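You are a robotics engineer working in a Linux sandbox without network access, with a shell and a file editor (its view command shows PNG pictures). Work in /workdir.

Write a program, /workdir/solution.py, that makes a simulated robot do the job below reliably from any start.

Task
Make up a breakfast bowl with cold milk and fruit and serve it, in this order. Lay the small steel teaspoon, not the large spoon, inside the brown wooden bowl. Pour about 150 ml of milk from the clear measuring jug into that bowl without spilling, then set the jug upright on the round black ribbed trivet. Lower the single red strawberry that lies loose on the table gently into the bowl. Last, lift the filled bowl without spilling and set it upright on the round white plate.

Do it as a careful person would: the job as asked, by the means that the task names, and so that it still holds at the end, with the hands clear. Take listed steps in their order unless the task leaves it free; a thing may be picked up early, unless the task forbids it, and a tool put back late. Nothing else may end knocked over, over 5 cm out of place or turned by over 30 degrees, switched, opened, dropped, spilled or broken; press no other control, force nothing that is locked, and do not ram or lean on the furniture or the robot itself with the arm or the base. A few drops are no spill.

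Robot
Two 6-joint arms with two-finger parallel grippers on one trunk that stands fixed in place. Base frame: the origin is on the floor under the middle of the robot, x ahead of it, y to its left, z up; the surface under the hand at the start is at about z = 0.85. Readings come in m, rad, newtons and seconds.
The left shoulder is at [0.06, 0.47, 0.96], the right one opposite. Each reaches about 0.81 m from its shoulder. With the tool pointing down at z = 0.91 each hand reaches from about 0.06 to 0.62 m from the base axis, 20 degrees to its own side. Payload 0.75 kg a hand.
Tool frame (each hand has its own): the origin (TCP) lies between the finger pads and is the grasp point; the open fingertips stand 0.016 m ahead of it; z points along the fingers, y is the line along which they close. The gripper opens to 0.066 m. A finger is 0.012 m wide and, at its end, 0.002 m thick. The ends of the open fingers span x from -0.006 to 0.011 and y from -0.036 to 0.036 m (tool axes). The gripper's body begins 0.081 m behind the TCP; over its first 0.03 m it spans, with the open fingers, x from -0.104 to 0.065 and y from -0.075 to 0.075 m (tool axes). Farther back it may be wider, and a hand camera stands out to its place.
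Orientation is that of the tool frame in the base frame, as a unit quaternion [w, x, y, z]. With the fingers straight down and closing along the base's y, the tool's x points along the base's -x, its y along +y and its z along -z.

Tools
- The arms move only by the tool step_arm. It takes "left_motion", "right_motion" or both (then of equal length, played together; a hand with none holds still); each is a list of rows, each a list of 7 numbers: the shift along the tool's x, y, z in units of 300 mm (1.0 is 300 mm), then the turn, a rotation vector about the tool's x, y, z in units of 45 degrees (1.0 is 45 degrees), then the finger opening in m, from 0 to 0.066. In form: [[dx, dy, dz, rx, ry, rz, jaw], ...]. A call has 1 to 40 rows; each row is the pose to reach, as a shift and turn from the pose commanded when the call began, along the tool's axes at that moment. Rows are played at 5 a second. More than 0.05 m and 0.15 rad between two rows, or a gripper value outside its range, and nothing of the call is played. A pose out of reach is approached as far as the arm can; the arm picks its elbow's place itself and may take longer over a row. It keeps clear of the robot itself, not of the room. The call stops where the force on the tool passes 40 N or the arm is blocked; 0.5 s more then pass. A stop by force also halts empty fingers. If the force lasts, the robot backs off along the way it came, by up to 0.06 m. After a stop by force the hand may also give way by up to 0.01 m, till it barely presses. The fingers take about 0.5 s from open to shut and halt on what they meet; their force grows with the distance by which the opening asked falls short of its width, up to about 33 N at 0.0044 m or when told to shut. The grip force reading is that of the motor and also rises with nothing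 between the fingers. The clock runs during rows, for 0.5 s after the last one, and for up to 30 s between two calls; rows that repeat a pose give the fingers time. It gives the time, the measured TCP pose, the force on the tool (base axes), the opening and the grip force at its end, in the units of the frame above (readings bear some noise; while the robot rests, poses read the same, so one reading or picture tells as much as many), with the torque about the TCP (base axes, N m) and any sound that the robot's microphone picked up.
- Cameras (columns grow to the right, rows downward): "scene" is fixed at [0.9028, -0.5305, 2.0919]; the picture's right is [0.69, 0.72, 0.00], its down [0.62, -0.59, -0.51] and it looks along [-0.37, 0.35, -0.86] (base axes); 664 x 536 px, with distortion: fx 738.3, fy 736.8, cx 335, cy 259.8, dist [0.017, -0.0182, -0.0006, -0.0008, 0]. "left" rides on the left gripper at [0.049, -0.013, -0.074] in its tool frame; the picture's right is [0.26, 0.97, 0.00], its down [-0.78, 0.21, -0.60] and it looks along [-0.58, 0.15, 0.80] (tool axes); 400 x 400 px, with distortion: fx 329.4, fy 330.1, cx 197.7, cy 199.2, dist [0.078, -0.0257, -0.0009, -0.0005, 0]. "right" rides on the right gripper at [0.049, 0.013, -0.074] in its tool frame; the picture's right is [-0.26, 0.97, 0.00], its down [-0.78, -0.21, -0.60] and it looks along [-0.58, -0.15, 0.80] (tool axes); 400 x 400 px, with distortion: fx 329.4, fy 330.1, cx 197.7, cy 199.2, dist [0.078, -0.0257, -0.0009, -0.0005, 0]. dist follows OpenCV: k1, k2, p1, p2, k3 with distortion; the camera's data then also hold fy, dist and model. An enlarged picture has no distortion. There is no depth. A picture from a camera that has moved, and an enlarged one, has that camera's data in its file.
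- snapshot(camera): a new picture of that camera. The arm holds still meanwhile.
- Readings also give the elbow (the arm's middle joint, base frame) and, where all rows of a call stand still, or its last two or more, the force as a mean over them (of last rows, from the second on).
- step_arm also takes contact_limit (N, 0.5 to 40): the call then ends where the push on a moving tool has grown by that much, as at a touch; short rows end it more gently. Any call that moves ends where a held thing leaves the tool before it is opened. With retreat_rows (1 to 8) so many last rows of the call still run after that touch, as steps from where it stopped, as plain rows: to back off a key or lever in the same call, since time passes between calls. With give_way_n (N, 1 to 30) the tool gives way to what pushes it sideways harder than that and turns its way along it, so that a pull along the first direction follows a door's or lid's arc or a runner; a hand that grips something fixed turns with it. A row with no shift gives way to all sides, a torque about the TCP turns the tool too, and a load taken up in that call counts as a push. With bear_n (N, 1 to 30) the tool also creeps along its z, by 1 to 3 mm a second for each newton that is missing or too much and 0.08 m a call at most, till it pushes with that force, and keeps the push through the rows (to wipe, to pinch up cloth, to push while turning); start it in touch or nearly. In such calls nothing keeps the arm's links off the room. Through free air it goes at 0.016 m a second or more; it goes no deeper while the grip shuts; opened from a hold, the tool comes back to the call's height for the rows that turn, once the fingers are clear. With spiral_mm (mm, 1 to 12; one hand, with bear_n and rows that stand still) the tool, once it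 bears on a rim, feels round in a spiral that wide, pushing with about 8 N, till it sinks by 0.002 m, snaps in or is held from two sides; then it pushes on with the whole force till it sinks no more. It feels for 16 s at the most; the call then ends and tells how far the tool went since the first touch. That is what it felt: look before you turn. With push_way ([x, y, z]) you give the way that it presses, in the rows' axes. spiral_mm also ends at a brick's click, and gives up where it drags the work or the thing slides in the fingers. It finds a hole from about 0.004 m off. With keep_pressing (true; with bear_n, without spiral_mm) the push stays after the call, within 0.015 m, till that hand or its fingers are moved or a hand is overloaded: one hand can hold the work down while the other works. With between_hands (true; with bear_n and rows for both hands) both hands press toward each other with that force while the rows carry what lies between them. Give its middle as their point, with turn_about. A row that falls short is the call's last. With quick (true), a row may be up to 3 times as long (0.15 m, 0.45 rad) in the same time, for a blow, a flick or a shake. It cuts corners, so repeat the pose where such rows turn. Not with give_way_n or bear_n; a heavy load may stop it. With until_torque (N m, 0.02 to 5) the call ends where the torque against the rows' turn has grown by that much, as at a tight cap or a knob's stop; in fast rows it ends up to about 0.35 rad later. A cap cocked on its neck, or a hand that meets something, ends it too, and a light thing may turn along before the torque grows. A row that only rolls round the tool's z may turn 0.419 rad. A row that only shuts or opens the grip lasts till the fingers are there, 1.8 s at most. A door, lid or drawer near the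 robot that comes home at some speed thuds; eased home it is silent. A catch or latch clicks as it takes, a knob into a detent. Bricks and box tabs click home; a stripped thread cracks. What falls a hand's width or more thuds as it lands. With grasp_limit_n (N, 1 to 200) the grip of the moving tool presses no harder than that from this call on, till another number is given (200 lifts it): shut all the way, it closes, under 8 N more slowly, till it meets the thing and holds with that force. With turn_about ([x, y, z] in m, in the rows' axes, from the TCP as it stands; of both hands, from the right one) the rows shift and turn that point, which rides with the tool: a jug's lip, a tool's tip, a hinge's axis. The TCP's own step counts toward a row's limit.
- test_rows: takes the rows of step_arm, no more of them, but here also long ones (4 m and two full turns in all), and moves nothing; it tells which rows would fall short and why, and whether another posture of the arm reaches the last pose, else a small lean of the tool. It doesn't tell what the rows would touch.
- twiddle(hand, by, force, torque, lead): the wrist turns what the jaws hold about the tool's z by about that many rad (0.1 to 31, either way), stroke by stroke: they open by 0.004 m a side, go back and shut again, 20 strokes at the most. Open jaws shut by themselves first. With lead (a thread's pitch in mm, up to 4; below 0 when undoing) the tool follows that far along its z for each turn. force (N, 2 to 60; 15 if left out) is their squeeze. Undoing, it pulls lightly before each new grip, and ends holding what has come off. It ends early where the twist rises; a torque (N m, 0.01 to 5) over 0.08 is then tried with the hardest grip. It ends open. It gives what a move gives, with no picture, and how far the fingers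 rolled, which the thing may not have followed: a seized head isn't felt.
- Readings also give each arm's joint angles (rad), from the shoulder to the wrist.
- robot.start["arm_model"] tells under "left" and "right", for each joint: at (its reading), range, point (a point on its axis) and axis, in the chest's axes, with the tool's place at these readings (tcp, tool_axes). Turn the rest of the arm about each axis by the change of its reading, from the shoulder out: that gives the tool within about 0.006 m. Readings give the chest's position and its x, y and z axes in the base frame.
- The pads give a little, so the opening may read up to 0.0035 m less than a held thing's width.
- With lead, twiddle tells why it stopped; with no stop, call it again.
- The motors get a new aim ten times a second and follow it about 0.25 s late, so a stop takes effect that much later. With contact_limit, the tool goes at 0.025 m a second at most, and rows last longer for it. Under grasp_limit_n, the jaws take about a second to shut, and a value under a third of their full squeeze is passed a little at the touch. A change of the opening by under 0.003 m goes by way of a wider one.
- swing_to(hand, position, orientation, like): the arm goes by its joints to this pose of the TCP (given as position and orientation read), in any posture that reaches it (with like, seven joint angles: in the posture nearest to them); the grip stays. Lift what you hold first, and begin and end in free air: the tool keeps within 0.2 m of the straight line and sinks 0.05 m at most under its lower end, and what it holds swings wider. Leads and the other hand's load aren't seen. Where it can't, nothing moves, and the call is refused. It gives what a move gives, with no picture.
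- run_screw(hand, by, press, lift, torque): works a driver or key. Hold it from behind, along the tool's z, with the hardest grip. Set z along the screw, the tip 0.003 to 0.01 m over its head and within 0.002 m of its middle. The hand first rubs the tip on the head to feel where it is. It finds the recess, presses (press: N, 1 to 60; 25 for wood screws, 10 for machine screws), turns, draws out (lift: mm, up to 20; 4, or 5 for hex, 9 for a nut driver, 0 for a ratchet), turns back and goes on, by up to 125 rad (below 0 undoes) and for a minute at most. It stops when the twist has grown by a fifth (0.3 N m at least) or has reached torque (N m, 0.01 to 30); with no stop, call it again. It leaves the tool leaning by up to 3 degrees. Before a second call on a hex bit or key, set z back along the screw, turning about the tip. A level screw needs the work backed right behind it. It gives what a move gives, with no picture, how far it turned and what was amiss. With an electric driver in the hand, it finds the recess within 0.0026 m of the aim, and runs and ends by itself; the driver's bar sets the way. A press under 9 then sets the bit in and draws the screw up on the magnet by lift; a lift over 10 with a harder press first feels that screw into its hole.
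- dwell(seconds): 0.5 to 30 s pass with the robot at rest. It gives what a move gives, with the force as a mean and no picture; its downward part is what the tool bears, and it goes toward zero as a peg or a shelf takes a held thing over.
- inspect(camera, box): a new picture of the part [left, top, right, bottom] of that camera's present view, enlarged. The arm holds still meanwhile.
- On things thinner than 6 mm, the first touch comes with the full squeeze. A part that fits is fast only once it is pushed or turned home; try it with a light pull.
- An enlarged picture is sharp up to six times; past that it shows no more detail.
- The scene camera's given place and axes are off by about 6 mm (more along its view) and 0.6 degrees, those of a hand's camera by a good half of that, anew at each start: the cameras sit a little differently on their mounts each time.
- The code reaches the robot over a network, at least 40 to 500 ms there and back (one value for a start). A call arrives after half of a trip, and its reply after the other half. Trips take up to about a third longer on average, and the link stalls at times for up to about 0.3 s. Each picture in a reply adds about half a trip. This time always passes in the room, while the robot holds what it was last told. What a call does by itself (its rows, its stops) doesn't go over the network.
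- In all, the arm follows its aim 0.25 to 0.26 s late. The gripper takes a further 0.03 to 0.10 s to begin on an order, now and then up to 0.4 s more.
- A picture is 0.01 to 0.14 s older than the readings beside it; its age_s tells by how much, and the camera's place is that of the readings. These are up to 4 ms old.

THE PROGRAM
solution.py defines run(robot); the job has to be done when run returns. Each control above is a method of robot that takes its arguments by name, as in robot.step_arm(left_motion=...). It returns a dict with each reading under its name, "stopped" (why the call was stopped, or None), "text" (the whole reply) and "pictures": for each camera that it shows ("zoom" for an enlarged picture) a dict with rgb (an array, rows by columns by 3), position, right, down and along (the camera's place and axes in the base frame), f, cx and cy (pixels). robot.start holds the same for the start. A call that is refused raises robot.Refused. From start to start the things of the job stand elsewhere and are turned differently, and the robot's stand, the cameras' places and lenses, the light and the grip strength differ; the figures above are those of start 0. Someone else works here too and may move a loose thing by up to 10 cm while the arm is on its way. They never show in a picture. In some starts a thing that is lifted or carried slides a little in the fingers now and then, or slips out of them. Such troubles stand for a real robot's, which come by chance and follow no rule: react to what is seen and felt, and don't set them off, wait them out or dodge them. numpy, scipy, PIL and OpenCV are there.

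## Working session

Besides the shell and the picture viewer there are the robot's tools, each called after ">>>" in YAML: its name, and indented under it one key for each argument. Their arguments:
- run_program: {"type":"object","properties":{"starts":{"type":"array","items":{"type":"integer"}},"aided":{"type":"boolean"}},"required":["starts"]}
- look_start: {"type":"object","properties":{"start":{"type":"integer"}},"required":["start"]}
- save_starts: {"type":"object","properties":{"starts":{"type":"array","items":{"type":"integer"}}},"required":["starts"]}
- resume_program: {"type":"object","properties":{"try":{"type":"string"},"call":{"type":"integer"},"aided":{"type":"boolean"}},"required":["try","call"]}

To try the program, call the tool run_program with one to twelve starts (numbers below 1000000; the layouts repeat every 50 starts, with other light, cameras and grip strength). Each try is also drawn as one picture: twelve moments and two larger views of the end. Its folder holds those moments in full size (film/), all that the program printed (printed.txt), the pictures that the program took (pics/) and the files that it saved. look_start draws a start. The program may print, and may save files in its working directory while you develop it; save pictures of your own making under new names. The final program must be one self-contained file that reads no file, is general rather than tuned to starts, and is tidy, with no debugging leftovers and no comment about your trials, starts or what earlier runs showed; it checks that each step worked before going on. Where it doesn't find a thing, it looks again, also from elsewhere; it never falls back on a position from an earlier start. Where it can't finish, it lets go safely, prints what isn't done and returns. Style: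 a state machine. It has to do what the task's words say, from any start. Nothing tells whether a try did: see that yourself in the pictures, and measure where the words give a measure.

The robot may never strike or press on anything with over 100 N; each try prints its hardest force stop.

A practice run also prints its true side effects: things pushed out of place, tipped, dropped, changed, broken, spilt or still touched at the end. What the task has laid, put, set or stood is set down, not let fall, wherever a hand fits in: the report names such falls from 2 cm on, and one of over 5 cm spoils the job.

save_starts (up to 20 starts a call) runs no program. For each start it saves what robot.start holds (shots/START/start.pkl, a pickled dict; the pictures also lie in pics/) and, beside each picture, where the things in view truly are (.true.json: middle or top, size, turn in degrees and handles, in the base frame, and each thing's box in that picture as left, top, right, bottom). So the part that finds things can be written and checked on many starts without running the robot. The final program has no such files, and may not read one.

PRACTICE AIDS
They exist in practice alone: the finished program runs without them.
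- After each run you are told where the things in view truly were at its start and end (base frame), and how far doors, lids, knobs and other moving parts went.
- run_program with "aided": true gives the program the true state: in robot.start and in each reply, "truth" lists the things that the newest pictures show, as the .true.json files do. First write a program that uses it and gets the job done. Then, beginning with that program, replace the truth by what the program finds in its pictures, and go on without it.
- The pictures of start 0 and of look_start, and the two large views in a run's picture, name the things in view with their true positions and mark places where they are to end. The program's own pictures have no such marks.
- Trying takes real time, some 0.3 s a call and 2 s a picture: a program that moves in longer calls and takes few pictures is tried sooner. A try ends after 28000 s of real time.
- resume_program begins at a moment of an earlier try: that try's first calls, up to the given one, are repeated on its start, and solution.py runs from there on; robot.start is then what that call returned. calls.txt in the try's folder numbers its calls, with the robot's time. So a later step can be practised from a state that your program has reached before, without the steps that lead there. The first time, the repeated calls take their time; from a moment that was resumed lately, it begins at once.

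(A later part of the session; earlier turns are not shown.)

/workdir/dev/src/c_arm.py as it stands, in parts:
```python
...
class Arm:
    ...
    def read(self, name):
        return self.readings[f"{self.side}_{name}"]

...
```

```bash
cd /workdir && cat dev/src/a_base.py dev/src/b_things.py
```

```text
"""Breakfast bowl: teaspoon in, milk poured, jug on the trivet, strawberry in, bowl on the plate.

Everything is measured in one frame, that of the counter as the scene camera sees it. The hand
cameras find their place in it from the grain of the counter, which tells where the fingers
truly are. The job itself is the state machine in class Breakfast.
"""
import copy
from collections import Counter
from enum import Enum
from functools import cached_property

import cv2
import numpy as np
from scipy.optimize import least_squares
from scipy.spatial import KDTree
from scipy.spatial.transform import Rotation

TABLE = 0.85
OPEN = 0.066
X, Y, Z = np.eye(3)
rad, norm, inverse = np.radians, np.linalg.norm, np.linalg.inv


class Trouble(Exception):
    """A step did not go as planned."""


# ---------------------------------------------------------------- geometry

# Frames are 4 x 4 matrices, twists a shift and a rotation vector; all may come in stacks.

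def pose(axes, place=(0, 0, 0)):
    frame = np.zeros(np.broadcast_shapes(np.shape(axes)[:-2], np.shape(place)[:-1]) + (4, 4))
    frame[..., :3, :3], frame[..., :3, 3], frame[..., 3, 3] = axes, place, 1
    return frame


def rotation(vector):
    return Rotation.from_rotvec(np.reshape(vector, (-1, 3))).as_matrix().reshape(np.shape(vector) + (3,))


def turn(axis, angle):
    return pose(rotation(np.multiply.outer(angle, axis)))


def shift(vector, times=1.0):
    return pose(np.eye(3), np.multiply.outer(times, vector))


def combine(*stacks):
    """Every product of one frame from each stack."""
    frames = np.eye(4)[None]
    for stack in stacks:
        frames = (frames[:, None] @ np.reshape(stack, (-1, 4, 4))).reshape(-1, 4, 4)
    return frames


def origin(frame):
    return frame[..., :3, 3]


def apply(frame, points):
    if np.ndim(points) == 1:
        return frame[..., :3, :3] @ points + origin(frame)
    return points @ np.swapaxes(frame[..., :3, :3], -1, -2) + origin(frame)[..., None, :]


def nudge(frame, twist):
    """Shifts a frame and turns it about its own origin, both in base axes."""
    return pose(rotation(twist[..., 3:]) @ frame[..., :3, :3], origin(frame) + twist[..., :3])


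def gap(start, end):
    """The twist that nudges start onto end."""
    spin = end[..., :3, :3] @ np.swapaxes(start[..., :3, :3], -1, -2)
    spin = Rotation.from_matrix(spin.reshape(-1, 3, 3)).as_rotvec().reshape(spin.shape[:-1])
    return np.concatenate([origin(end) - origin(start), spin], -1)


def line(*frames, step=(0.02, 0.1)):
    """Frames on straight lines from the first through the others, at most a step (shift, turn) apart."""
    parts = []
    for start, end in zip(frames, frames[1:]):
        twist = gap(start, end)
        count = int(max(norm(twist[:3]) / step[0], norm(twist[3:]) / step[1])) + 1
        parts.append(nudge(start, np.outer(np.arange(1, count + 1) / count, twist)))
    return np.concatenate(parts)


def heading(angle):
    return np.stack([np.cos(angle), np.sin(angle), np.zeros_like(angle)], -1)


def bearing(vector):
    return np.arctan2(vector[..., 1], vector[..., 0])


def apart(a, b):
    """Distance on the counter's plane."""
    return norm((np.asarray(a) - b)[..., :2], axis=-1)


def unit(vectors):
    return vectors / (norm(vectors, axis=-1, keepdims=True) + 1e-12)


def table_grid(xs, ys, z=TABLE):
    x, y = np.meshgrid(xs, ys, indexing="ij")
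    return np.stack([x, y, np.full_like(x, z)], -1)


def counter_grid(cell):
    """Places all over the part of the counter that the arms can reach."""
    return table_grid(np.arange(0.17, 0.85, cell), np.arange(-0.5, 0.52, cell))


# ---------------------------------------------------------------- pictures

def blur(image, sigma):
    return cv2.GaussianBlur(image, (0, 0), sigma)


def pixels(image, uv):
    """Interpolated values at uv; NaN outside the picture."""
    flat = uv.reshape(-1, 2).astype(np.float32)
    padded = np.pad(flat, ((0, -len(flat) % 1024), (0, 0))).reshape(-1, 1024, 2)
    values = cv2.remap(image, padded, None, cv2.INTER_LINEAR, borderValue=(np.nan,) * 4)
    values = values.reshape((-1,) + image.shape[2:])[:len(flat)]
    return values.reshape(uv.shape[:-1] + image.shape[2:])


def steepest_drop(profiles, offsets):
    """Where each profile falls fastest, nearer places preferred, and by how much."""
    drop = np.nan_to_num(profiles[:, :-4] - profiles[:, 4:])
    at = offsets[2:-2]
    best = np.argmax(drop * np.exp(-0.5 * (at / offsets[-1]) ** 2), 1)
    return at[best], drop[np.arange(len(best)), best]


class View:
    """A picture, each colour scaled by its gain, with its lens and the pose of its camera."""

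    def __init__(self, data, gains=1):
        self.gains = np.float32(gains)
        self.rgb = np.float32(data["rgb"]) * self.gains
        axes = np.stack([data["right"], data["down"], data["along"]], 1)
        self.pose = pose(Rotation.from_matrix(axes).as_matrix(), data["position"])
        self.focal = np.array([data["f"], data.get("fy", data["f"])], float)
        self.centre = np.array([data["cx"], data["cy"]], float)
        self.dist = np.array(data.get("dist", np.zeros(5)), float)

    def placed(self, frame):
        other = copy.copy(self)
        other.pose = frame
        return other

    @property
    def eye(self):
        return self.pose[:3, 3]

    def project(self, points):
        local = (np.asarray(points) - self.eye) @ self.pose[:3, :3]
        xy = local[..., :2] / np.maximum(local[..., 2:], 1e-3)
        if self.dist.any():
            k1, k2, p1, p2, k3 = self.dist
            x, y = np.clip(xy[..., 0], -2, 2), np.clip(xy[..., 1], -2, 2)
            r2 = np.minimum(x * x + y * y, 1.2)
            k = 1 + r2 * (k1 + r2 * (k2 + r2 * k3))
            xy = np.stack([x * k + 2 * p1 * x * y + p2 * (r2 + 2 * x * x),
                           y * k + 2 * p2 * x * y + p1 * (r2 + 2 * y * y)], -1)
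        return xy * self.focal + self.centre

    def sample(self, image, points):
        return pixels(image, self.project(points))

    def shows(self, points, obstacles):
        """The share of the points that lie in the picture and behind none of these clouds of points."""
        free = np.ones(self.rgb.shape[:2], np.float32)
        for cloud in obstacles:
            if ((cloud - self.eye) @ self.pose[:3, 2]).min() > 0.005:
                cv2.fillConvexPoly(free, cv2.convexHull(self.project(cloud).astype(np.int32)), 0)
        return np.nan_to_num(self.sample(free, points)).mean()

    def footprint(self, point):
        """The size of a pixel at that point."""
        return norm(point - self.eye) / self.focal[0]

    def balance(self):
        """The gains that make the counter a neutral grey that is not too dim."""
        colours = self.sample(self.soft, counter_grid(0.01).reshape(-1, 3))
        levels = colours.mean(1)
        colour = np.median(colours[levels > 0.6 * np.nanpercentile(levels, 80)], 0)
        return max(colour.mean(), 150) / colour

    @cached_property
    def soft(self):
        return blur(self.rgb, 0.9)

    @cached_property
    def bright(self):
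        return np.log(self.soft.mean(2) + 20)

    @cached_property
    def dark(self):
        return -np.log(self.soft.max(2) + 60)

    @cached_property
    def white(self):
        return np.log(self.soft.min(2) + 60)

    @cached_property
    def saturation(self):
        return (self.soft.max(2) - self.soft.min(2)) / (self.soft.max(2) + 10)

    @cached_property
    def brown(self):
        red, blue = self.soft[..., 0], self.soft[..., 2]
        return np.minimum((red - blue) / (red + blue + 10), 0.32)

    @cached_property
    def red(self):
        return np.clip(self.soft @ np.float32([1, -2.5, 1]) / (self.soft[..., 0] + 30), 0.2, 0.5)

    @cached_property
    def green(self):
        return self.soft[..., 1] / (self.soft[..., ::2].max(2) + 10)

    @cached_property
    def busy(self):
        return cv2.morphologyEx(self.bright - blur(self.bright, 4), cv2.MORPH_GRADIENT, np.ones((15, 15)))

    @cached_property
    def crisp(self):
        return np.minimum(blur(np.abs(self.bright - blur(self.bright, 4)), 2) / 0.06, 1)

    @cached_property
    def slants(self):
        """Cosine and sine of twice each edge's direction, fading out for faint edges."""
        down, across = np.gradient(self.bright)
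        return np.dstack([down ** 2 - across ** 2, -2 * down * across]) / (down ** 2 + across ** 2 + 6e-5)[..., None]

    def alignment(self, curves, slack=0.0):
        """How well the picture's edges run along these curves, piece by piece, from -1 to 1."""
        uv = self.project(curves)
        slant = 2 * bearing(np.diff(uv, axis=-2))
        field = blur(self.slants, np.clip(slack / self.footprint(curves.reshape(-1, 3)[0]), 0.8, 5))
        seen = np.nan_to_num(pixels(field, (uv[..., 1:, :] + uv[..., :-1, :]) / 2))
        return seen[..., 0] * np.cos(slant) + seen[..., 1] * np.sin(slant)


class CounterMap:
    """The fine grain of the counter seen from above, by which a hand camera finds its pose."""

    CELL = 0.001
    GRID = table_grid(np.arange(0.15, 0.95, CELL), np.arange(-0.6, 0.68, CELL))
    PATCH = 20

    def __init__(self, views):
        total = np.zeros(self.GRID.shape[:2], np.float32)
        count = total.copy()
        for view in views:
            window, grain, valid = self.grain(view, self.bare(view))
            total[window] += grain
            count[window] += valid
        self.image = total / np.maximum(count, 1)
        self.known = cv2.blur(np.minimum(count, 1), (2 * self.PATCH + 1,) * 2)

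    @staticmethod
    def bare(view):
        """Log brightness where the picture may show bare counter, else NaN."""
        smooth, level = blur(view.bright, 1.2), view.soft.mean(2)
        slope = np.hypot(cv2.Sobel(smooth, -1, 1, 0), cv2.Sobel(smooth, -1, 0, 1)) / 8
        other = (view.saturation > 0.27) | (slope > 0.028) | ((view.soft / view.gains).min(2) > 252)
        other |= level < 0.45 * np.percentile(level, 90)
        other[[0, -1]] = other[:, [0, -1]] = True
        other = cv2.dilate(other.astype(np.uint8), np.ones((7, 7), np.uint8))
        return np.where(other, np.float32(np.nan), view.bright)

    def grain(self, view, bare):
        """The window of the map that the view covers, the grain it shows there and where that is valid."""
        seen = np.argwhere(np.isfinite(view.sample(bare, self.GRID[::8, ::8]))) * 8
        low, high = (np.maximum(seen.min(0) - 16, 0), seen.max(0) + 16) if len(seen) else ((0, 0), (8, 8))
        window = np.s_[low[0]:high[0], low[1]:high[1]]
        flat = view.sample(bare, self.GRID[window])
        valid = np.isfinite(flat).astype(np.float32)

        def mean(image, sigma):
            return blur(image, sigma) / (blur(valid, sigma) + 1e-6) * valid

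        flat = np.nan_to_num(flat)
        grain = mean(flat, 0.9) - mean(flat, 5)
        grain -= mean(grain, 5)
        return window, np.clip(grain / (np.sqrt(mean(grain ** 2, 8)) + 0.0025), -2.5, 2.5), valid

    def matches(self, view, bare, reach):
        """Pairs of points: where the view puts a patch of the counter, and where the map has it."""
        window, grain, valid = self.grain(view, bare)
        half, side = self.PATCH, 2 * self.PATCH + 1
        usable = (cv2.blur(valid, (side, side)) > 0.45) & (self.known[window] > 0.3)
        stride = int(np.clip(np.sqrt(usable.sum() / 200), 8, 30))
        padded = np.pad(self.image, reach)
        pairs = []
        for i in range(0, len(grain) - side, stride):
            for j in range(0, grain.shape[1] - side, stride):
                if not usable[i + half, j + half]:
                    continue
                patch = grain[i:i + side, j:j + side]
                top, left = window[0].start + i, window[1].start + j
                area = padded[top:top + side + 2 * reach, left:left + side + 2 * reach]
                score = cv2.matchTemplate(area, patch, cv2.TM_CCORR) / (norm(patch) + 1e-6)
                a, b = np.unravel_index(np.argmax(score), score.shape)
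                if score[a, b] > 6 and 0 < a < 2 * reach and 0 < b < 2 * reach:
                    peak = np.array([score[a - 1:a + 2, b], score[a, b - 1:b + 2]])
                    fine = 0.5 * (peak @ [1, 0, -1]) / (peak @ [1, -2, 1] - 1e-9)
                    point = self.GRID[top + half, left + half]
                    pairs.append([point, point + np.r_[fine + (a, b) - reach, 0] * self.CELL])
        return np.reshape(pairs, (-1, 2, 3))

    def locate(self, view, reach):
        """The camera's pose, with the matched rays and points; None if too little matches."""
        bare, guess, twist = self.bare(view), view.pose, np.zeros(6)
        for reach, tolerance in ((reach, 0.004), (12, 0.002), (6, 0.0013)):
            camera = nudge(guess, twist)
            pairs = self.matches(view.placed(camera), bare, reach)
            if len(pairs) < 12:
                return None
            agree = cv2.findHomography(pairs[:, 0, :2], pairs[:, 1, :2], cv2.RANSAC, tolerance)[1][:, 0] > 0
            if agree.sum() < 12:
                return None
            rays, points = unit(apply(inverse(camera), pairs[agree, 0])), pairs[agree, 1]
            twist = least_squares(
                lambda x: np.r_[sighting_error(nudge(guess, x), rays, points), x[:3] / 0.01, x[3:] / 0.04],
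                twist, loss="soft_l1", x_scale=1e-3).x
        if len(points) < 50 or agree.mean() < 0.6 or np.abs(twist[:3]).max() > 0.05 or np.abs(twist[3:]).max() > 0.2:
            return None
        return nudge(guess, twist), rays, points


def sighting_error(camera, rays, points):
    """How far the rays miss their points, in units of the matching noise."""
    local = apply(inverse(camera), points)
    distance = norm(local, axis=1, keepdims=True)
    return ((local - rays * distance) / (0.0003 + 0.0006 * distance)).ravel()



# ---------------------------------------------------------------- the things and how they are found

def ring(radius, height, count=24):
    return radius * heading(np.arange(count) * 2 * np.pi / count) + height * Z


def offsets(cell, count):
    steps = np.arange(-count, count + 1) * cell
    return table_grid(steps, steps, 0).reshape(-1, 3)


def peaks(scores, places, count, spacing):
    """Indices of the best scores, some way apart from each other."""
    scores, found = scores.ravel(), []
    for _ in range(count):
        found.append(np.argmax(scores))
        scores = np.where(apart(places, places[found[-1]]) < spacing, -np.inf, scores)
    return found


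def pinches(spots, leans, pad):
    """Tool poses that close along each spot's y, leaning about it, with this point of the pads on the spot."""
    return combine(spots, turn(Y, rad(leans)), turn(Z, [0, np.pi]), turn(Y, np.pi), shift(pad, -1))


class Thing:
    """A thing of the job, resting on the counter or on one of its bases. Its origin is where it rests.

    In its frame: GRIPS are the tool poses to hold it by, HULL is points on its outside, POSTS are
< truncated lines 376-457 >
...ames):
        """What decides between frames of a like score."""
        return 0

    def evidence(self, view):
        """Points on the thing at its frame, and how well the picture bears them out: about 1 if it does."""
        scores = self.score(view, shift(offsets(0.001, 3)) @ self.frame, 0.001)
        return self.outline(view, self.frame[None])[0], scores.max() / self.SURE

    def missing(self, views, obstacles):
        """Whether these pictures show enough of the thing's place, and too little of the thing there."""
        balance = 0
        for view in views:
            points, seen = self.evidence(view)
            share = view.shows(points, obstacles)
            LOG('   present', self.name, view.rgb.shape[0], 'share', share, 'ratio', seen / max(share, .01))  #DEV
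            if share > 0.45:
                balance += seen - 0.7 * share
        return balance < 0


class RoundThing(Thing):
    """A thing found by the outline of its PROFILE (radius, height) in one measure of colour."""

    PROFILE = COLOUR = None
    STEP = 0.05
    AROUND = ring(1, 0, 40)

    def outline(self, view, frames):
        radius, height = np.transpose(self.PROFILE)
        toward = view.eye - origin(frames)
        slope = toward @ self.AROUND.T / toward[:, 2:]
        outer = np.argmax((radius - height * slope[..., None]) / (toward[:, 2:, None] - height), -1)
        return origin(frames)[:, None] + radius[outer, None] * self.AROUND + height[outer, None] * Z

    def contrast(self, view, outlines, width):
        image = getattr(view, self.COLOUR)
        step = view.sample(image, outlines - width * self.AROUND) - view.sample(image, outlines + width * self.AROUND)
        return np.nan_to_num(np.maximum(step / (np.abs(step) + self.STEP), -0.1)).mean(-1)

    def score(self, view, frames, cell):
        width = max(1.3 * cell, 1.5 * view.footprint(origin(frames[0])), 0.001)
        return self.contrast(view, self.outline(view, frames), width)

    def candidates(self, view):
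        frames = self.resting(shift(counter_grid(0.006).reshape(-1, 3)))
        return frames[peaks(self.score(view, frames, 0.004), origin(frames), 3, 0.04)]


class Vessel(RoundThing):
    """A heavy thing with a RIM (radius, height), held from one side. A good hold lets it sag by less than SAG."""

    RIM = SAG = None

    def slid(self, view, frame, pinch):
        """The frame that it has slid and tipped into, held at the pinch; None if it still hangs as given."""
        tips = shift(pinch) @ turn(unit(np.cross(Z, origin(frame) - pinch)), rad(np.arange(0, 23, 2))) @ shift(-pinch)
        slides, misses = combine(shift(Z, -np.arange(0, 0.023, 0.002)), tips), offsets(0.002, 6)
        moves = shift(misses)[:, None] @ slides
        scores = self.contrast(view, apply(moves, self.outline(view, frame[None])[0]), 0.002)
        scores += 0.6 * view.alignment(apply(moves @ frame, ring(*self.RIM, 40)), 0.001).mean(-1)
        scores = (scores - 1300 * (misses ** 2).sum(1, keepdims=True)).max(0)
        seen = slides[np.argmax(scores)] @ frame
        drop = apply(frame, self.HULL)[:, 2].min() - apply(seen, self.HULL)[:, 2].min()
        self.debug = (drop, scores.max(), scores.max() - scores[[0, 1, 2, 12, 13, 14]].max()); LOG('   hang', *self.debug, FMT(gap(frame, seen)))  #DEV
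        return seen if scores.max() > 0.55 and drop > self.SAG else None


class Bowl(Vessel):
    """Held by its rim. The level of the milk in it tells how much was poured."""

    name = "wooden bowl"
    PROFILE = [(0.0764, 0.063), (0.076, 0.058), (0.0723, 0.045), (0.066, 0.03), (0.0568, 0.018),
               (0.0463, 0.008), (0.033, 0)]
    TOP = np.array([(0, 0.007), (0.03, 0.008), (0.0425, 0.013), (0.0525, 0.022), (0.061, 0.033),
                    (0.0665, 0.046), (0.0705, 0.063), (0.0764, 0.0631)])
    SEAT, RIM, SAG = 0.058, PROFILE[0], 0.019
    COLOUR = "brown"
    SURE = 0.3
    GRIPS = pinches(combine(turn(Z, rad(np.arange(0, 360, 20))), shift((0.072, 0, 0.055)), turn(Y, rad(13)),
                            turn(Z, rad(90))), [-36, -18, 0, 18, 36], (0.003, 0, 0.002))
    HULL = np.concatenate([ring(*circle, 16) for circle in PROFILE[::2]])
    POSTS = [(0, 0, 0.012, 0, 0.042), (0, 0, 0.022, 0.044, 0.054), (0, 0, 0.038, 0.056, 0.064),
             (0, 0, 0.063, 0.066, 0.077)]
    JAWS, WIDTH, SPEED = (0.03, 0.026), (0.0015, 0.014), 0.06

    def ranged(self, view, place):
        """The place, nearer or farther, at which its outline has just the size that the picture shows."""
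        for cell in (0.001, 0.0003):
            depths = np.outer(np.arange(-4, 5) * 8 * cell, place + 0.04 * Z - view.eye)
            places = (place + offsets(cell, 3)[:, None] + depths).reshape(-1, 3)
            place = places[np.argmax(self.contrast(view, self.outline(view, shift(places)), 0.001))]
        return place

    def milk_scores(self, view, place, levels):
        """How well the edge of milk at each of these levels is seen against the wood."""
        radii = np.interp(levels, *self.TOP.T[::-1])
        edges = place + radii[:, None, None] * self.AROUND + levels[:, None, None] * Z
        sights = view.eye - edges
        seen = apart(edges + sights * (place[2] + 0.063 - edges[..., 2:]) / sights[..., 2:], place) < 0.066
        scores = 0
        for width in (0.001, 0.002, 0.004):
            step = view.sample(view.white, edges - width * self.AROUND)
            step -= view.sample(view.white, edges + width * self.AROUND)
            scores += (np.clip(np.nan_to_num(step) / 0.6, 0, 1) * seen).sum(1) / (seen.sum(1) + 8) / 3
        return scores

    def millilitres(self, edge):
        """The amount of milk whose edge is seen at this level, which is a little above its true one."""
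        levels = np.linspace(self.TOP[0, 1], edge - 0.0016, 200)
        return 1e6 * np.pi * np.mean(np.interp(levels, *self.TOP.T[::-1]) ** 2) * np.ptp(levels)


class Plate(RoundThing):
    name = "plate"
    PROFILE = [(0.0997, 0.021)]
    COLOUR = "white"
    SURE = 0.3
    POSTS = [(0, 0, 0.022, 0, 0.1)]
    TOP, SEAT = [(0.05, 0.007), (0.1, 0.021)], 0.1


class Trivet(RoundThing):
    name = "trivet"
    PROFILE = [(0.0899, 0.0175), (0.0896, 0.0128)]
    COLOUR = "dark"
    STEP = 0.12
    POSTS = [(0, 0, 0.018, 0, 0.09)]
    TOP, SEAT = [(0, 0.018), (0.09, 0.018)], 0.09


class Strawberry(RoundThing):
    """A cone on its side. Its x axis points from the tip to the leaves."""

    name = "strawberry"
    PROFILE = [(0.011, 0.004), (0.016, 0.015), (0.011, 0.026)]
    COLOUR = "red"
    STEP = 0.2
    AXIS = shift(Z, 0.0135) @ turn(Y, rad(69))
    SHAPE = apply(AXIS, np.concatenate([ring(radius / 1000, along / 1000, 12) for radius, along in (
        (2, -19), (7, -15), (11.5, -8), (14.8, 0), (16.2, 7), (15, 13), (10, 17))]))
    LEAVES = apply(AXIS, ring(0.006, 0.019, 12))
    SURE, FAR = 0.19, 0.85
    GRIPS = pinches(shift((0.006, 0, 0.0158)), [-35, -18, 0, 18, 35], (0.004, 0, 0.01))
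    HULL = SHAPE[::5]
    POSTS = [(0, 0, 0.032, 0, 0.02)]
    JAWS, WIDTH, FORCE = (0.054, 0.042), (0.018, 0.042), 6
    RETAKES = 0  # The open fingers have no room beside it in the bowl.

    def fit(self, view, frame):
        place = origin(super().fit(view, frame)[0])
        frames = shift(place) @ turn(Z, rad(np.arange(0, 360, 7.5)))
        shapes, moves = apply(frames, self.SHAPE), offsets(0.001, 8)[:, None, None]
        slopes = (shapes - view.eye) / (view.eye - shapes)[..., 2:]
        outlines = np.take_along_axis(shapes, np.argmax(slopes @ self.AROUND.T, 1)[..., None], 1) + moves
        leaves = (view.sample(view.green, apply(frames, self.LEAVES) + moves) > 1.1).mean(-1)
        scores = np.mean([self.contrast(view, outlines, width) for width in (0.001, 0.002, 0.004)], 0)
        move, yaw = np.unravel_index(np.argmax(scores + 0.15 * leaves), scores.shape)
        bowls = [base for base in self.bases if isinstance(base, Bowl) and base.frame is not None]
        above_milk = 0.55 if any(apart(place, bowl.place) < 0.05 for bowl in bowls) else 1
        return shift(moves[move, 0, 0]) @ frames[yaw], scores[move, yaw] / above_milk

    def evidence(self, view):
        points = apply(self.frame, self.SHAPE)
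        return points, (view.sample(view.saturation, points) > 0.3).mean() / 0.87


class Jug(Vessel):
    """Found by the milk in it. Its x axis points from the spout to the handle."""

    name = "jug"
    COLOUR = "white"
    SURE = 0.4
    FULL = 250
    RIM, SAG = (0.0595, 0.145), 0.026
    LIP = np.array([-0.072, 0, 0.143])
    HANDLE = np.array([(0.063, 0, 0.1355), (0.072, 0, 0.1355), (0.081, 0, 0.1355), (0.089, 0, 0.133),
                       (0.094, 0, 0.127)] + [(0.0955, 0, z) for z in np.arange(0.12, 0.035, -0.007)])
    SCALE = np.array([(0.051 + 0.062 * z) * heading(rad(-a)) + z * Z
                      for mark in (0.0675, 0.096, 0.1225) for z in mark + np.arange(-0.004, 0.004, 0.0006)
                      for a in np.arange(78, 112)])
    GRIPS = np.concatenate([
        pinches(shift((0.0955, 0, height)) @ turn(Z, rad(90)), [-lean, lean], (0.003, 0, short))
        for lean, height, short in ((42, 0.087, 0.006), (52, 0.098, 0), (64, 0.1, 0), (76, 0.1, 0))])
    HULL = np.concatenate([ring(0.051 + 0.062 * z, z, 12) for z in np.linspace(-0.012, 0.145, 5)]
                          + [HANDLE[::4], [LIP]])
    POSTS = [(0, 0, 0.145, 0, 0.06), (-0.055, 0, 0.145, 0, 0.018), (0.085, 0, 0.14, 0, 0.017)]
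    JAWS, WIDTH, SPEED = (0.03, 0.025), (0.002, 0.016), 0.07

    def __init__(self, *bases):
        super().__init__(*bases)
        self.fill(self.FULL)

    def fill(self, millilitres):
        level = 0.005 + millilitres / 7500
        self.PROFILE = [(0.048, 0.005), (0.0478 + 0.062 * level, level)]

    def fit(self, view, frame):
        frame, sure = super().fit(view, frame)
        if sure < self.SURE:
            return frame, sure
        places = origin(frame) + offsets(0.0007, 12)
        scores = self.contrast(view, self.outline(view, shift(places)), 0.001)
        for circle in (self.PROFILE[1], self.RIM):
            scores += 0.6 * view.alignment(places[:, None] + ring(*circle, 48)).mean(1)
        frames = shift(places[np.argmax(scores)]) @ turn(Z, rad(np.arange(0, 360, 0.75)))
        scores = self.heading_scores(view, frames)
        self.debug = scores  #DEV
        return frames[np.argmax(scores)], sure

    def heading_scores(self, view, frames):
        """How well the handle, the spout and the red scale are seen with the jug so turned."""
        along = unit(np.gradient(self.HANDLE, axis=0))
        thin = np.cross(along, Y)
        side = np.cross(along, apply(inverse(frames), view.eye)[:, None] - self.HANDLE)
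        side = unit(np.stack([0.005 * (side * thin).sum(-1), 0.01 * side[..., 1]], -1))
        side = 0.005 * side[..., :1] * thin + 0.01 * side[..., 1:] * Y
        handle = sum(view.alignment(apply(frames, self.HANDLE + sign * side)).mean(1) for sign in (1, -1)) / 2
        angles = rad(np.arange(-26, 27, 4))
        spout = -heading(angles) * (0.06 + 0.0125 * np.exp(-(angles / rad(17)) ** 2))[:, None] + 0.144 * Z
        tint = (view.soft[..., 0] - view.soft[..., 1]) / (view.soft[..., 0] + 60)
        marks = np.clip(tint - cv2.morphologyEx(tint, cv2.MORPH_OPEN, np.ones((11, 11))) - 0.02, 0, 0.04) / 0.04
        scale = np.nan_to_num(view.sample(marks, apply(frames, self.SCALE))).mean(1)
        return handle + 0.3 * view.alignment(apply(frames, spout)).mean(1) + scale


class Teaspoon(Thing):
    """Found by the run of its edges. Its origin is under the scoop, its handle along -x."""

    name = "teaspoon"
    SIDE = np.array([(-116, 0, 2.8), (-114, 3.3, 2.6), (-109, 4.7, 2), (-98, 4.8, 2.3), (-87, 4.6, 3.3),
                     (-76, 4.2, 5), (-66, 3.8, 6.8), (-56, 3.2, 8.7), (-46, 2.7, 10.5), (-36, 2.3, 11.9),
                     (-25, 2.4, 12), (-21, 7, 10.5), (-16, 11, 9.6), (-8, 13.8, 9), (0, 14.5, 9),
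                     (8, 13.3, 9), (16, 10, 9.2), (21, 5.5, 9.4), (23.5, 0, 9.5)]) / 1000
    OUTLINE = np.r_[SIDE, SIDE[-2::-1] * (1, -1, 1)]
    CROSSWISE = [0, 10, 16, 17, 18, 19, 25, 35]
    SCOOP = offsets(0.002, 5) * (1.4, 0.9, 1) + 0.006 * Z
    SURE, FAR = 0.42, 0.97
    SEARCH = [(0.003, 6, np.arange(0, 360, 2.5)), (0.001, 6, np.arange(-4, 4.1, 0.8)),
              (0.0004, 3, np.arange(-1, 1.1, 0.25))]
    GRIPS = pinches(shift((-0.054, 0, 0.0095)), [-42, -30, -15, 0, 15, 30, 42], (0.004, 0, 0.0095))
    HULL = OUTLINE[::2]
    POSTS = [(0, 0, 0.01, 0, 0.018)] + [(x, 0, z + 0.002, 0, 0.007) for x, _, z in SIDE[1:11]]
    JAWS, WIDTH = (0.03, 0.022), (0.0008, 0.013)

    def resting(self, frames):
        """As for any thing, with the handle leaning on the side of what it lies in."""
        frames, along = super().resting(frames), np.arange(0.05, 0.115, 0.002)
        under = self.ground(origin(frames)[..., None, :], apply(frames, np.outer(along, -X)))
        slope = np.minimum(((under - frames[..., 2, 3:]) / (along + 0.011)).max(-1), 0.75)
        return frames @ shift(Z, 0.011 * slope) @ turn(Y, np.arctan(slope))

    def outline(self, view, frames):
        return apply(frames, self.OUTLINE)

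    def score(self, view, frames, cell):
        dull = view.sample(view.busy, apply(frames, self.SIDE[1:-1] * (1, 0, 1))) < 0.2
        return view.alignment(self.outline(view, frames), 0.3 * cell).mean(1) - 0.4 * dull.mean(1) ** 2

    def preference(self, view, frames):
        """Steel shows crisp reflections; its shadow, of the same shape, does not."""
        return 0.6 * np.nan_to_num(view.sample(view.crisp, apply(frames, self.OUTLINE * (1, 0.6, 1)))).mean(1)

    def fit(self, view, frame):
        """Unlike ribs and long edges, a spoon has crosswise edges, no edges beside it and a shiny scoop."""
        frame, score = super().fit(view, frame)
        crosswise = view.alignment(apply(frame, self.OUTLINE))[self.CROSSWISE].mean()
        beside = view.alignment(apply(frame @ shift(Y, [-0.024, -0.018, 0.018, 0.024]), self.OUTLINE)).mean()
        detail = np.abs(view.bright - blur(view.bright, 0.003 / view.footprint(origin(frame))))
        glint, speckle = np.nan_to_num(view.sample(np.dstack([view.soft.min(2), detail]), apply(frame, self.SCOOP))).T
        shine = 0.6 * min(glint.max() / 255, 1) + 0.75 * np.minimum(speckle / 0.08, 1).mean()
        return frame, (score + 0.7 * crosswise - beside + shine) / 4

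    def candidates(self, view):
        """Frames whose scoop lies on a patch of colourless glints."""
        places = counter_grid(0.0015)
        flat = view.sample(view.rgb, places + 0.006 * Z)
        grey = np.nan_to_num(flat.mean(2))
        other = ~(blur(np.ptp(flat, axis=2), 3) < 0.25 * blur(grey, 3))
        other |= blur(grey, 6) < 0.4 * np.percentile(grey[grey >= min(5, grey.max())], 70)
        glints = np.sqrt(np.abs(cv2.cornerMinEigenVal(np.log(grey + 60), 5))) * ~other
        places = places.reshape(-1, 3)
        return shift(sorted(places[peaks(blur(glints, 6), places, 5, 0.04)], key=norm))
```

```bash
cd /workdir && cat > /tmp/sd.py <<'E'
import glob,re
for f in sorted(glob.glob('runs/*/log.txt')):
    L=open(f).read().split('\n'); st=None; downs=[]
    for l in L:
        if l.startswith('=='): st=l.split()[1]
        if l.startswith('      down'):
            m=re.findall(r'-?[\d.]+',l); downs.append((float(m[2]),float(m[6]) if len(m)>6 else 0))
        if l.startswith('   set down') and downs:
            if downs[-1][0]>4 and int(f[5:8])>=10: print(f[5:-8],st,[d[0] for d in downs],l[12:])
            downs=[]
E
python3 /tmp/sd.py | tail -40; grep -n "LAY_SPOON" -A75 runs/034_start1111/log.txt | grep -v opening | head -70
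```

```text
012_start101 STAND_JUG [18.6, 15.1, 13.3, 12.9, 12.2, 10.4, 10.1] #67 true-est [5 3 -7] yaw -2 tilt 5/0.3
012_start129 STAND_JUG [16.6, 16.4, 15.8, 15.6] #67 true-est [4 -13 -15] yaw 1 tilt 1/0.6
013_start127 STAND_JUG [16.2, 15.2, 14.9, 14.3] #87 true-est [2 5 -7] yaw 2 tilt 4/0.3
013_start138 STAND_JUG [13.3, 11.9, 9.9, 7.4, 5.1, 4.9, 4.8] #69 true-est [23 33 -5] yaw 3 tilt 0/0.9
013_start144 SERVE [17.3, 13.6, 9.9, 8.9, 8.0, 6.9, 6.6] #109 true-est [-12 4 -8] yaw -61 tilt 1/0.9
014_start120 STAND_JUG [13.3, 10.1, 9.9, 9.8, 9.7, 9.4, 9.0] #68 true-est [-5 -5 -9] yaw 0 tilt 1/0.3
014_start123 STAND_JUG [23.6, 21.8, 21.8, 21.6, 17.9, 17.6, 14.7, 12.4, 10.1] #76 true-est [10 4 -3] yaw -3 tilt 2/0.4
014_start124 SERVE [16.6, 14.7, 12.3, 8.6, 8.4, 8.2, 7.7, 6.9, 5.7] #107 true-est [10 -2 -6] yaw -79 tilt 2/0.4
014_start128 STAND_JUG [18.8, 16.7, 16.1, 15.9, 15.4, 14.7, 14.5, 15.2] #77 true-est [-2 -5 -15] yaw -1 tilt 2/0.5
015_start132 STAND_JUG [15.0, 12.1, 9.9, 8.9, 6.6, 5.8, 5.7, 5.4] #67 true-est [14 5 -5] yaw 4 tilt 0/0.8
015_start139 STAND_JUG [21.9, 24.1, 20.6, 16.0, 12.2, 10.0, 8.9, 5.6, 4.9, 4.8] #75 true-est [2 -9 -5] yaw 3 tilt 0/0.7
015_start142 STAND_JUG [17.5, 14.5, 12.4, 13.3, 12.6, 6.6, 6.0, 4.5] #70 true-est [5 -11 -3] yaw -1 tilt 2/0.5
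015_start146 STAND_JUG [17.0, 12.8, 11.3, 11.3, 10.2, 10.2, 9.8, 9.6] #87 true-est [6 7 -10] yaw 1 tilt 0/0.7
015_start147 STAND_JUG [20.3, 18.8, 15.8, 16.1, 13.5, 12.3, 10.1, 9.2] #76 true-est [9 -12 -8] yaw 3 tilt 2/0.4
017_start128 STAND_JUG [18.1, 18.0, 17.0, 17.2, 16.6, 14.7, 12.8, 10.0] #125 true-est [-16 1 -7] yaw 4 tilt 3/0.7
017_start129 STAND_JUG [15.8, 14.8, 14.0, 13.5, 12.5, 11.0, 10.1, 9.2] #88 true-est [-3 3 -9] yaw 2 tilt 1/0.3
017_start200 SERVE [19.0, 17.3, 14.3, 9.8, 9.6, 9.5, 9.2, 8.1, 6.1] #125 true-est [1 -10 -6] yaw 175 tilt 2/0.4
017_start5 STAND_JUG [21.1, 15.5, 15.6, 14.0, 13.2, 10.6, 8.8, 5.7, 5.0] #80 true-est [-13 -11 -6] yaw -0 tilt 0/0.4
018_start128 STAND_JUG [16.1, 12.5, 11.2, 10.4, 9.2, 8.8, 8.5, 7.9] #117 true-est [-10 -1 -8] yaw 1 tilt 2/0.6
018_start2 PARK_BOWL [16.5, 14.2, 13.3, 12.2, 12.1, 11.2, 10.0, 7.7] #47 true-est [5 -12 -7] yaw -79 tilt 2/0.3
019_start125 STAND_JUG [16.4, 12.0, 10.9, 9.2, 7.6, 6.9, 6.6, 6.0] #85 true-est [-4 15 -6] yaw 1 tilt 1/0.5
019_start130 STAND_JUG [19.2, 18.2, 14.9, 8.7, 6.5, 6.3, 5.6, 5.4, 5.5] #83 true-est [-6 -24 -5] yaw -2 tilt 1/0.3
019_start147 LOWER_BERRY [21.0, 21.1, 20.6, 21.5, 18.6, 18.7, 13.8, 10.6, 8.2] #104 true-est [2 -8 -2] yaw 2 tilt 25/0.4
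022_start214 LAY_SPOON [18.4, 16.4, 17.2, 22.0, 18.8, 18.1, 14.4, 12.1] #23 true-est [4 -9 1] yaw 0 tilt 32/30.6
022_start214 LOWER_BERRY [24.2, 22.9, 22.7, 20.2, 18.4, 16.8, 14.9, 14.7, 10.0, 7.2, 5.3] #97 true-est [-1 -10 -0] yaw -3 tilt 22/0.4
022_start220 STAND_JUG [16.2, 15.7, 15.1, 15.4, 12.9, 12.2, 10.1, 8.0] #82 true-est [4 12 -6] yaw 1 tilt 3/0.2
034_start1005 LOWER_BERRY [17.7, 16.1, 12.1, 14.2, 14.8, 12.9, 8.2, 5.9] #103 true-est [0 3 2] yaw 2 tilt 26/14.1
034_start1067 STAND_JUG [19.4, 19.0, 18.8, 17.6, 17.7, 17.7, 15.4, 13.7] #78 true-est [-3 1 -13] yaw 1 tilt 1/0.6
034_start1106 STAND_JUG [19.9, 18.5, 18.0, 17.8, 16.2, 15.0, 12.5, 11.1] #99 true-est [6 5 -9] yaw -2 tilt 3/0.6
034_start1111 LAY_SPOON [20.5, 17.0, 17.2, 16.8, 17.1, 18.3, 16.3] #31 true-est [-18 6 3] yaw -0 tilt 31/30.7
48:== LAY_SPOON 83.3 cpu 37.3783 wall 233.7588
49-   present plate 536 share 1.0 ratio 2.8669
50-   present trivet 536 share 1.0 ratio 1.9346
51-   present wooden bowl 536 share 1.0 ratio 2.6661
52-   present jug 536 share 1.0 ratio 1.6428
53-   present strawberry 536 share 1.0 ratio 1.1357
54-   carry 2.7737 height 0.0974
56-   part [-0.3 -1.6 9.1 | 0.8 -0.3 -0.4] bend 1.1291
58-   part [0.1 0.3 0.9 | 0.2 0.3 0.2] bend 0.9158
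60-   part [1.9 1.5 -0.0 | 0.5 0.1 -0.3] bend 0.6357
61-   brought #28 true-est [-21 7 4] yaw -1 tilt 31/30.9 0.0055
62-   right look 192 err [18.0 0.2 1.9 | 0.8 -2.2 0.5] new [-4.0 1.6 0.7 | -0.1 -0.2 -0.1] sd [1.8 1.8 1.8 | 0.1 0.1 0.1]
63-   gone? #30 true-est [-18 6 1] yaw 178 tilt 0/0.0
64-   present wooden bowl 400 share 0.1194 ratio 3.116
65-   present wooden bowl 536 share 0.675 ratio 2.9649
67-      step right [ 0.581 -0.008  0.936] [3.6 2.5 3.1 | 0.5 -0.3 -0.1] [3.5, 4.3, 6.5]
69-      step right [ 0.581 -0.008  0.936] [0.1 -1.2 -10.7 | -0.4 0.6 -0.3] [15.6, 11.9, 2.7]
71-      step right [ 0.581 -0.008  0.936] [-1.5 -0.1 -10.7 | -0.5 0.7 0.4] [8.3, 6.9, -3.5]
73-      step right [ 0.581 -0.008  0.936] [-1.1 -0.2 -8.8 | -0.5 0.5 -0.1] [7.2, 4.0, -6.3]
75-      step right [ 0.581 -0.008  0.936] [-0.7 0.4 -1.7 | 0.1 0.4 0.1] [0.3, 1.4, -8.5]
77-      step right [ 0.581 -0.008  0.931] [0.9 0.6 6.2 | 0.5 -0.3 -0.1] [22.7, 17.5, -0.8]
78-      down [0.9 0.6 20.5 | 0.5 -0.3 -0.1] 0.0052 [22.7, 17.5, -0.8]
80-      step right [ 0.581 -0.008  0.933] [-0.5 -0.5 0.5 | -0.3 -0.3 -0.0] [8.6, 6.5, -2.9]
81-      down [-0.5 -0.5 17.0 | -0.3 -0.3 -0.0] 0.0047 [8.6, 6.5, -2.9]
83-      step right [ 0.581 -0.008  0.929] [-0.1 0.3 4.2 | 0.3 -0.4 0.2] [10.0, 8.5, 2.3]
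84-      down [-0.1 0.3 17.2 | 0.3 -0.4 0.2] 0.0079 [10.0, 8.5, 2.3]
86-      step right [ 0.581 -0.008  0.929] [-0.0 -0.3 3.6 | 0.2 -0.2 -0.0] [-12.0, -8.2, -2.1]
87-      down [-0.0 -0.3 16.8 | 0.2 -0.2 -0.0] 0.0105 [-12.0, -8.2, -2.1]
89-      step right [ 0.581 -0.008  0.929] [0.3 -0.4 4.3 | 0.3 -0.1 -0.2] [-17.2, -14.3, -1.4]
90-      down [0.3 -0.4 17.1 | 0.3 -0.1 -0.2] 0.0138 [-17.2, -14.3, -1.4]
92-      step right [ 0.581 -0.008  0.929] [-0.9 2.9 5.2 | 0.7 -0.7 0.3] [-14.0, -11.4, -0.4]
93-      down [-0.9 2.9 18.3 | 0.7 -0.7 0.3] 0.018 [-14.0, -11.4, -0.4]
95-      step right [ 0.581 -0.008  0.931] [0.8 -1.3 2.0 | -0.0 -0.1 0.1] [-17.5, -14.3, -0.1]
96-      down [0.8 -1.3 16.3 | -0.0 -0.1 0.1] 0.019 [-17.5, -14.3, -0.1]
97-   set down #31 true-est [-18 6 3] yaw -0 tilt 31/30.7
98-      step right [ 0.582 -0.009  0.983] [-0.2 -0.0 -18.3 | -1.1 0.9 0.0] [-1.2, -0.6, -8.6]
99-   opened [-0.2 -0.0 31.7 | -1.1 0.9 0.0] #32 true-est [-16 6 -24] yaw -2 tilt 32/30.7
100-== CHECK_SPOON 114.6 cpu 40.2777 wall 302.9622
101-      step right [ 0.554 -0.048  1.015] [0.7 -0.5 6.3 | 0.7 -0.4 -0.0] [20.7, 17.5, 1.3]
102-   present plate 536 share 1.0 ratio 2.8734
103-   present trivet 536 share 1.0 ratio 1.9339
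104-   fit wooden bowl scene 0.648 [ 0.579 -0.036  0.85 ] [0.3 0.0 0.0 | 0.0 0.0 0.0] #33 true-est [-18 6 1] yaw 178 tilt 0/0.0
105-   present jug 536 share 1.0 ratio 1.659
106-   present strawberry 536 share 1.0 ratio 1.1084
107-   fit teaspoon scene 0.6094 [ 0.575 -0.048  0.864] [-1.4 2.6 0.1 | 0.5 -0.1 -1.6] #34 true-est [-18 6 -0] yaw -1 tilt 32/30.3
108-== CHECK_JUG 126.3 cpu 42.182 wall 325.8495
109-   present plate 536 share 1.0 ratio 2.8745
110-   present trivet 536 share 1.0 ratio 1.9325
111-   fit wooden bowl scene 0.6463 [ 0.579 -0.036  0.85 ] [0.0 0.0 0.0 | 0.0 0.0 0.0] #35 true-est [-18 6 1] yaw 178 tilt 0/0.0
112-   fit jug scene 0.5092 [0.376 0.237 0.85 ] [0.0 0.0 0.0 | 0.0 0.0 0.0] #36 true-est [-22 10 -0] yaw 0 tilt 0/0.0
113-   present strawberry 536 share 1.0 ratio 1.1084
114-== TAKE_JUG 126.3 cpu 42.7094 wall 333.1196
115-   present plate 536 share 1.0 ratio 2.8753
116-   fit trivet scene 0.4804 [0.749 0.196 0.85 ] [0.0 -2.0 0.0 | 0.0 0.0 0.0] #37 true-est [-18 10 0] yaw -161 tilt 0/0.0
117-   present wooden bowl 536 share 1.0 ratio 2.6326
118-   present jug 536 share 1.0 ratio 1.6705
119-   present strawberry 536 share 1.0 ratio 1.1084
120-   plan 1.6127 left lean 76.0 cam up -0.9703 [-1.49   0.042  2.428  1.089  1.598 -2.544]
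121-   left look 150 err [20.3 -4.8 -5.3 | 1.9 -1.2 0.2] new [-4.9 -4.5 1.4 | -0.1 -0.5 -0.5] sd [2.6 1.8 1.8 | 0.1 0.4 0.1]
122-   left look: no match
123-      step left [0.281 0.296 0.967] [0.6 -0.2 -2.5 | 1.5 -0.3 0.0] [0.0, -13.7, -5.9]
```

```bash
cd /workdir && cat > /tmp/sd.py <<'E'
import glob,re
for f in sorted(glob.glob('runs/*/log.txt')):
    L=open(f).read().split('\n'); st=None; downs=[]
    for i,l in enumerate(L):
        if l.startswith('=='): st=l.split()[1]
        if l.startswith('      down'):
            m=re.findall(r'-?[\d.]+',l); downs.append((float(m[2]),float(m[-1])))
        if l.startswith('   set down') and downs:
            op=[x for x in L[i:i+6] if 'opened' in x]
            if downs[-1][0]>1 and int(f[5:8])>=14: print(f[5:-8],st,' '.join('%.0f/%.0f'%d for d in downs[-5:]),'|',re.findall(r'true-est \[.*?\]',l),re.findall(r'true-est \[.*?\]',op[0]) if op else '')
            downs=[]
E
python3 /tmp/sd.py | sort -k2,2 | sed "s/true-est //g; s/[']//g" | tail -70
```

```text
022_start214 LAY_SPOON 22/-1 19/4 18/5 14/3 12/4 | [[4 -9 1]] [[4 -11 -19]]
034_start1111 LAY_SPOON 17/2 17/-2 17/-1 18/-0 16/-0 | [[-18 6 3]] [[-16 6 -24]]
019_start147 LOWER_BERRY 19/1 19/6 14/6 11/3 8/7 | [[2 -8 -2]] [[-8 13 -23]]
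022_start214 LOWER_BERRY 15/-2 15/6 10/5 7/3 5/5 | [[-1 -10 -0]] [[-19 11 -23]]
034_start1005 LOWER_BERRY 14/-2 15/1 13/3 8/1 6/7 | [[0 3 2]] [[13 -5 -24]]
015_start145 PARK_BOWL 10/5 8/3 6/7 3/8 2/10 | [[-10 -9 -1]] [[-10 -10 -1]]
018_start2 PARK_BOWL 12/2 12/2 11/4 10/5 8/7 | [[5 -12 -7]] [[5 -13 -7]]
014_start124 SERVE 8/17 8/20 8/21 7/22 6/28 | [[10 -2 -6]] [[7 -2 -7]]
017_start2 SERVE 6/11 3/11 2/20 2/27 2/26 | [[0 -13 -3]] [[-1 -14 -3]]
017_start200 SERVE 10/20 10/20 9/20 8/22 6/28 | [[1 -10 -6]] [[-2 -9 -7]]
014_start120 STAND_JUG 10/7 10/3 10/11 9/11 9/10 | [[-5 -5 -9]] [[-7 -4 -10]]
014_start121 STAND_JUG 8/7 5/6 3/-0 3/12 3/14 | [[-1 7 -3]] [[-1 8 -3]]
014_start122 STAND_JUG 5/5 3/4 2/8 2/10 1/10 | [[-4 15 -0]] [[-4 14 -1]]
014_start123 STAND_JUG 18/-1 18/-1 15/2 12/4 10/3 | [[10 4 -3]] [[14 6 -11]]
014_start128 STAND_JUG 16/11 15/11 15/12 14/16 15/11 | [[-2 -5 -15]] [[-1 -3 -16]]
014_start143 STAND_JUG 5/6 4/4 4/6 3/9 1/12 | [[-18 -3 -1]] [[-18 -2 -2]]
015_start132 STAND_JUG 9/2 7/4 6/11 6/12 5/10 | [[14 5 -5]] [[14 9 -6]]
015_start139 STAND_JUG 10/6 9/5 6/2 5/6 5/7 | [[2 -9 -5]] [[3 -9 -5]]
015_start140 STAND_JUG 14/4 8/4 5/5 3/6 1/2 | [[-5 2 -1]] [[-5 -0 -3]]
015_start142 STAND_JUG 13/2 13/-4 7/-5 6/4 4/6 | [[5 -11 -3]] [[6 -12 -5]]
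015_start146 STAND_JUG 11/1 10/-2 10/2 10/7 10/7 | [[6 7 -10]] [[6 7 -10]]
015_start147 STAND_JUG 16/4 14/2 12/5 10/3 9/7 | [[9 -12 -8]] [[9 -11 -10]]
017_start128 STAND_JUG 17/-2 17/-4 15/-1 13/4 10/5 | [[-16 1 -7]] [[-13 0 -11]]
017_start129 STAND_JUG 14/2 12/6 11/1 10/2 9/8 | [[-3 3 -9]] [[-3 2 -10]]
017_start130 STAND_JUG 6/6 4/5 4/6 4/10 4/13 | [[-5 -20 -3]] [[-5 -20 -4]]
017_start208 STAND_JUG 4/7 2/8 2/8 2/9 2/10 | [[2 1 -1]] [[2 1 -2]]
017_start5 STAND_JUG 13/-2 11/3 9/7 6/7 5/3 | [[-13 -11 -6]] [[-13 -11 -6]]
018_start128 STAND_JUG 10/8 9/6 9/8 8/12 8/16 | [[-10 -1 -8]] [[-11 -1 -9]]
019_start125 STAND_JUG 9/6 8/7 7/2 7/8 6/10 | [[-4 15 -6]] [[-4 15 -7]]
019_start130 STAND_JUG 6/6 6/7 6/10 5/8 6/11 | [[-6 -24 -5]] [[-7 -25 -6]]
019_start147 STAND_JUG 5/5 4/9 3/10 3/10 2/14 | [[9 -12 -2]] [[7 -12 -3]]
022_start213 STAND_JUG 7/6 5/3 3/6 2/6 1/8 | [[-6 3 -0]] [[-5 2 -2]]
022_start220 STAND_JUG 15/-1 13/-0 12/2 10/4 8/3 | [[4 12 -6]] [[4 10 -9]]
034_start1067 STAND_JUG 18/-0 18/1 18/4 15/7 14/6 | [[-3 1 -13]] [[-2 0 -15]]
034_start1106 STAND_JUG 18/0 16/0 15/5 12/6 11/7 | [[6 5 -9]] [[6 3 -12]]
034_start1117 STAND_JUG 16/4 11/2 8/6 5/8 3/4 | [[-4 5 -3]] [[-3 4 -4]]
```

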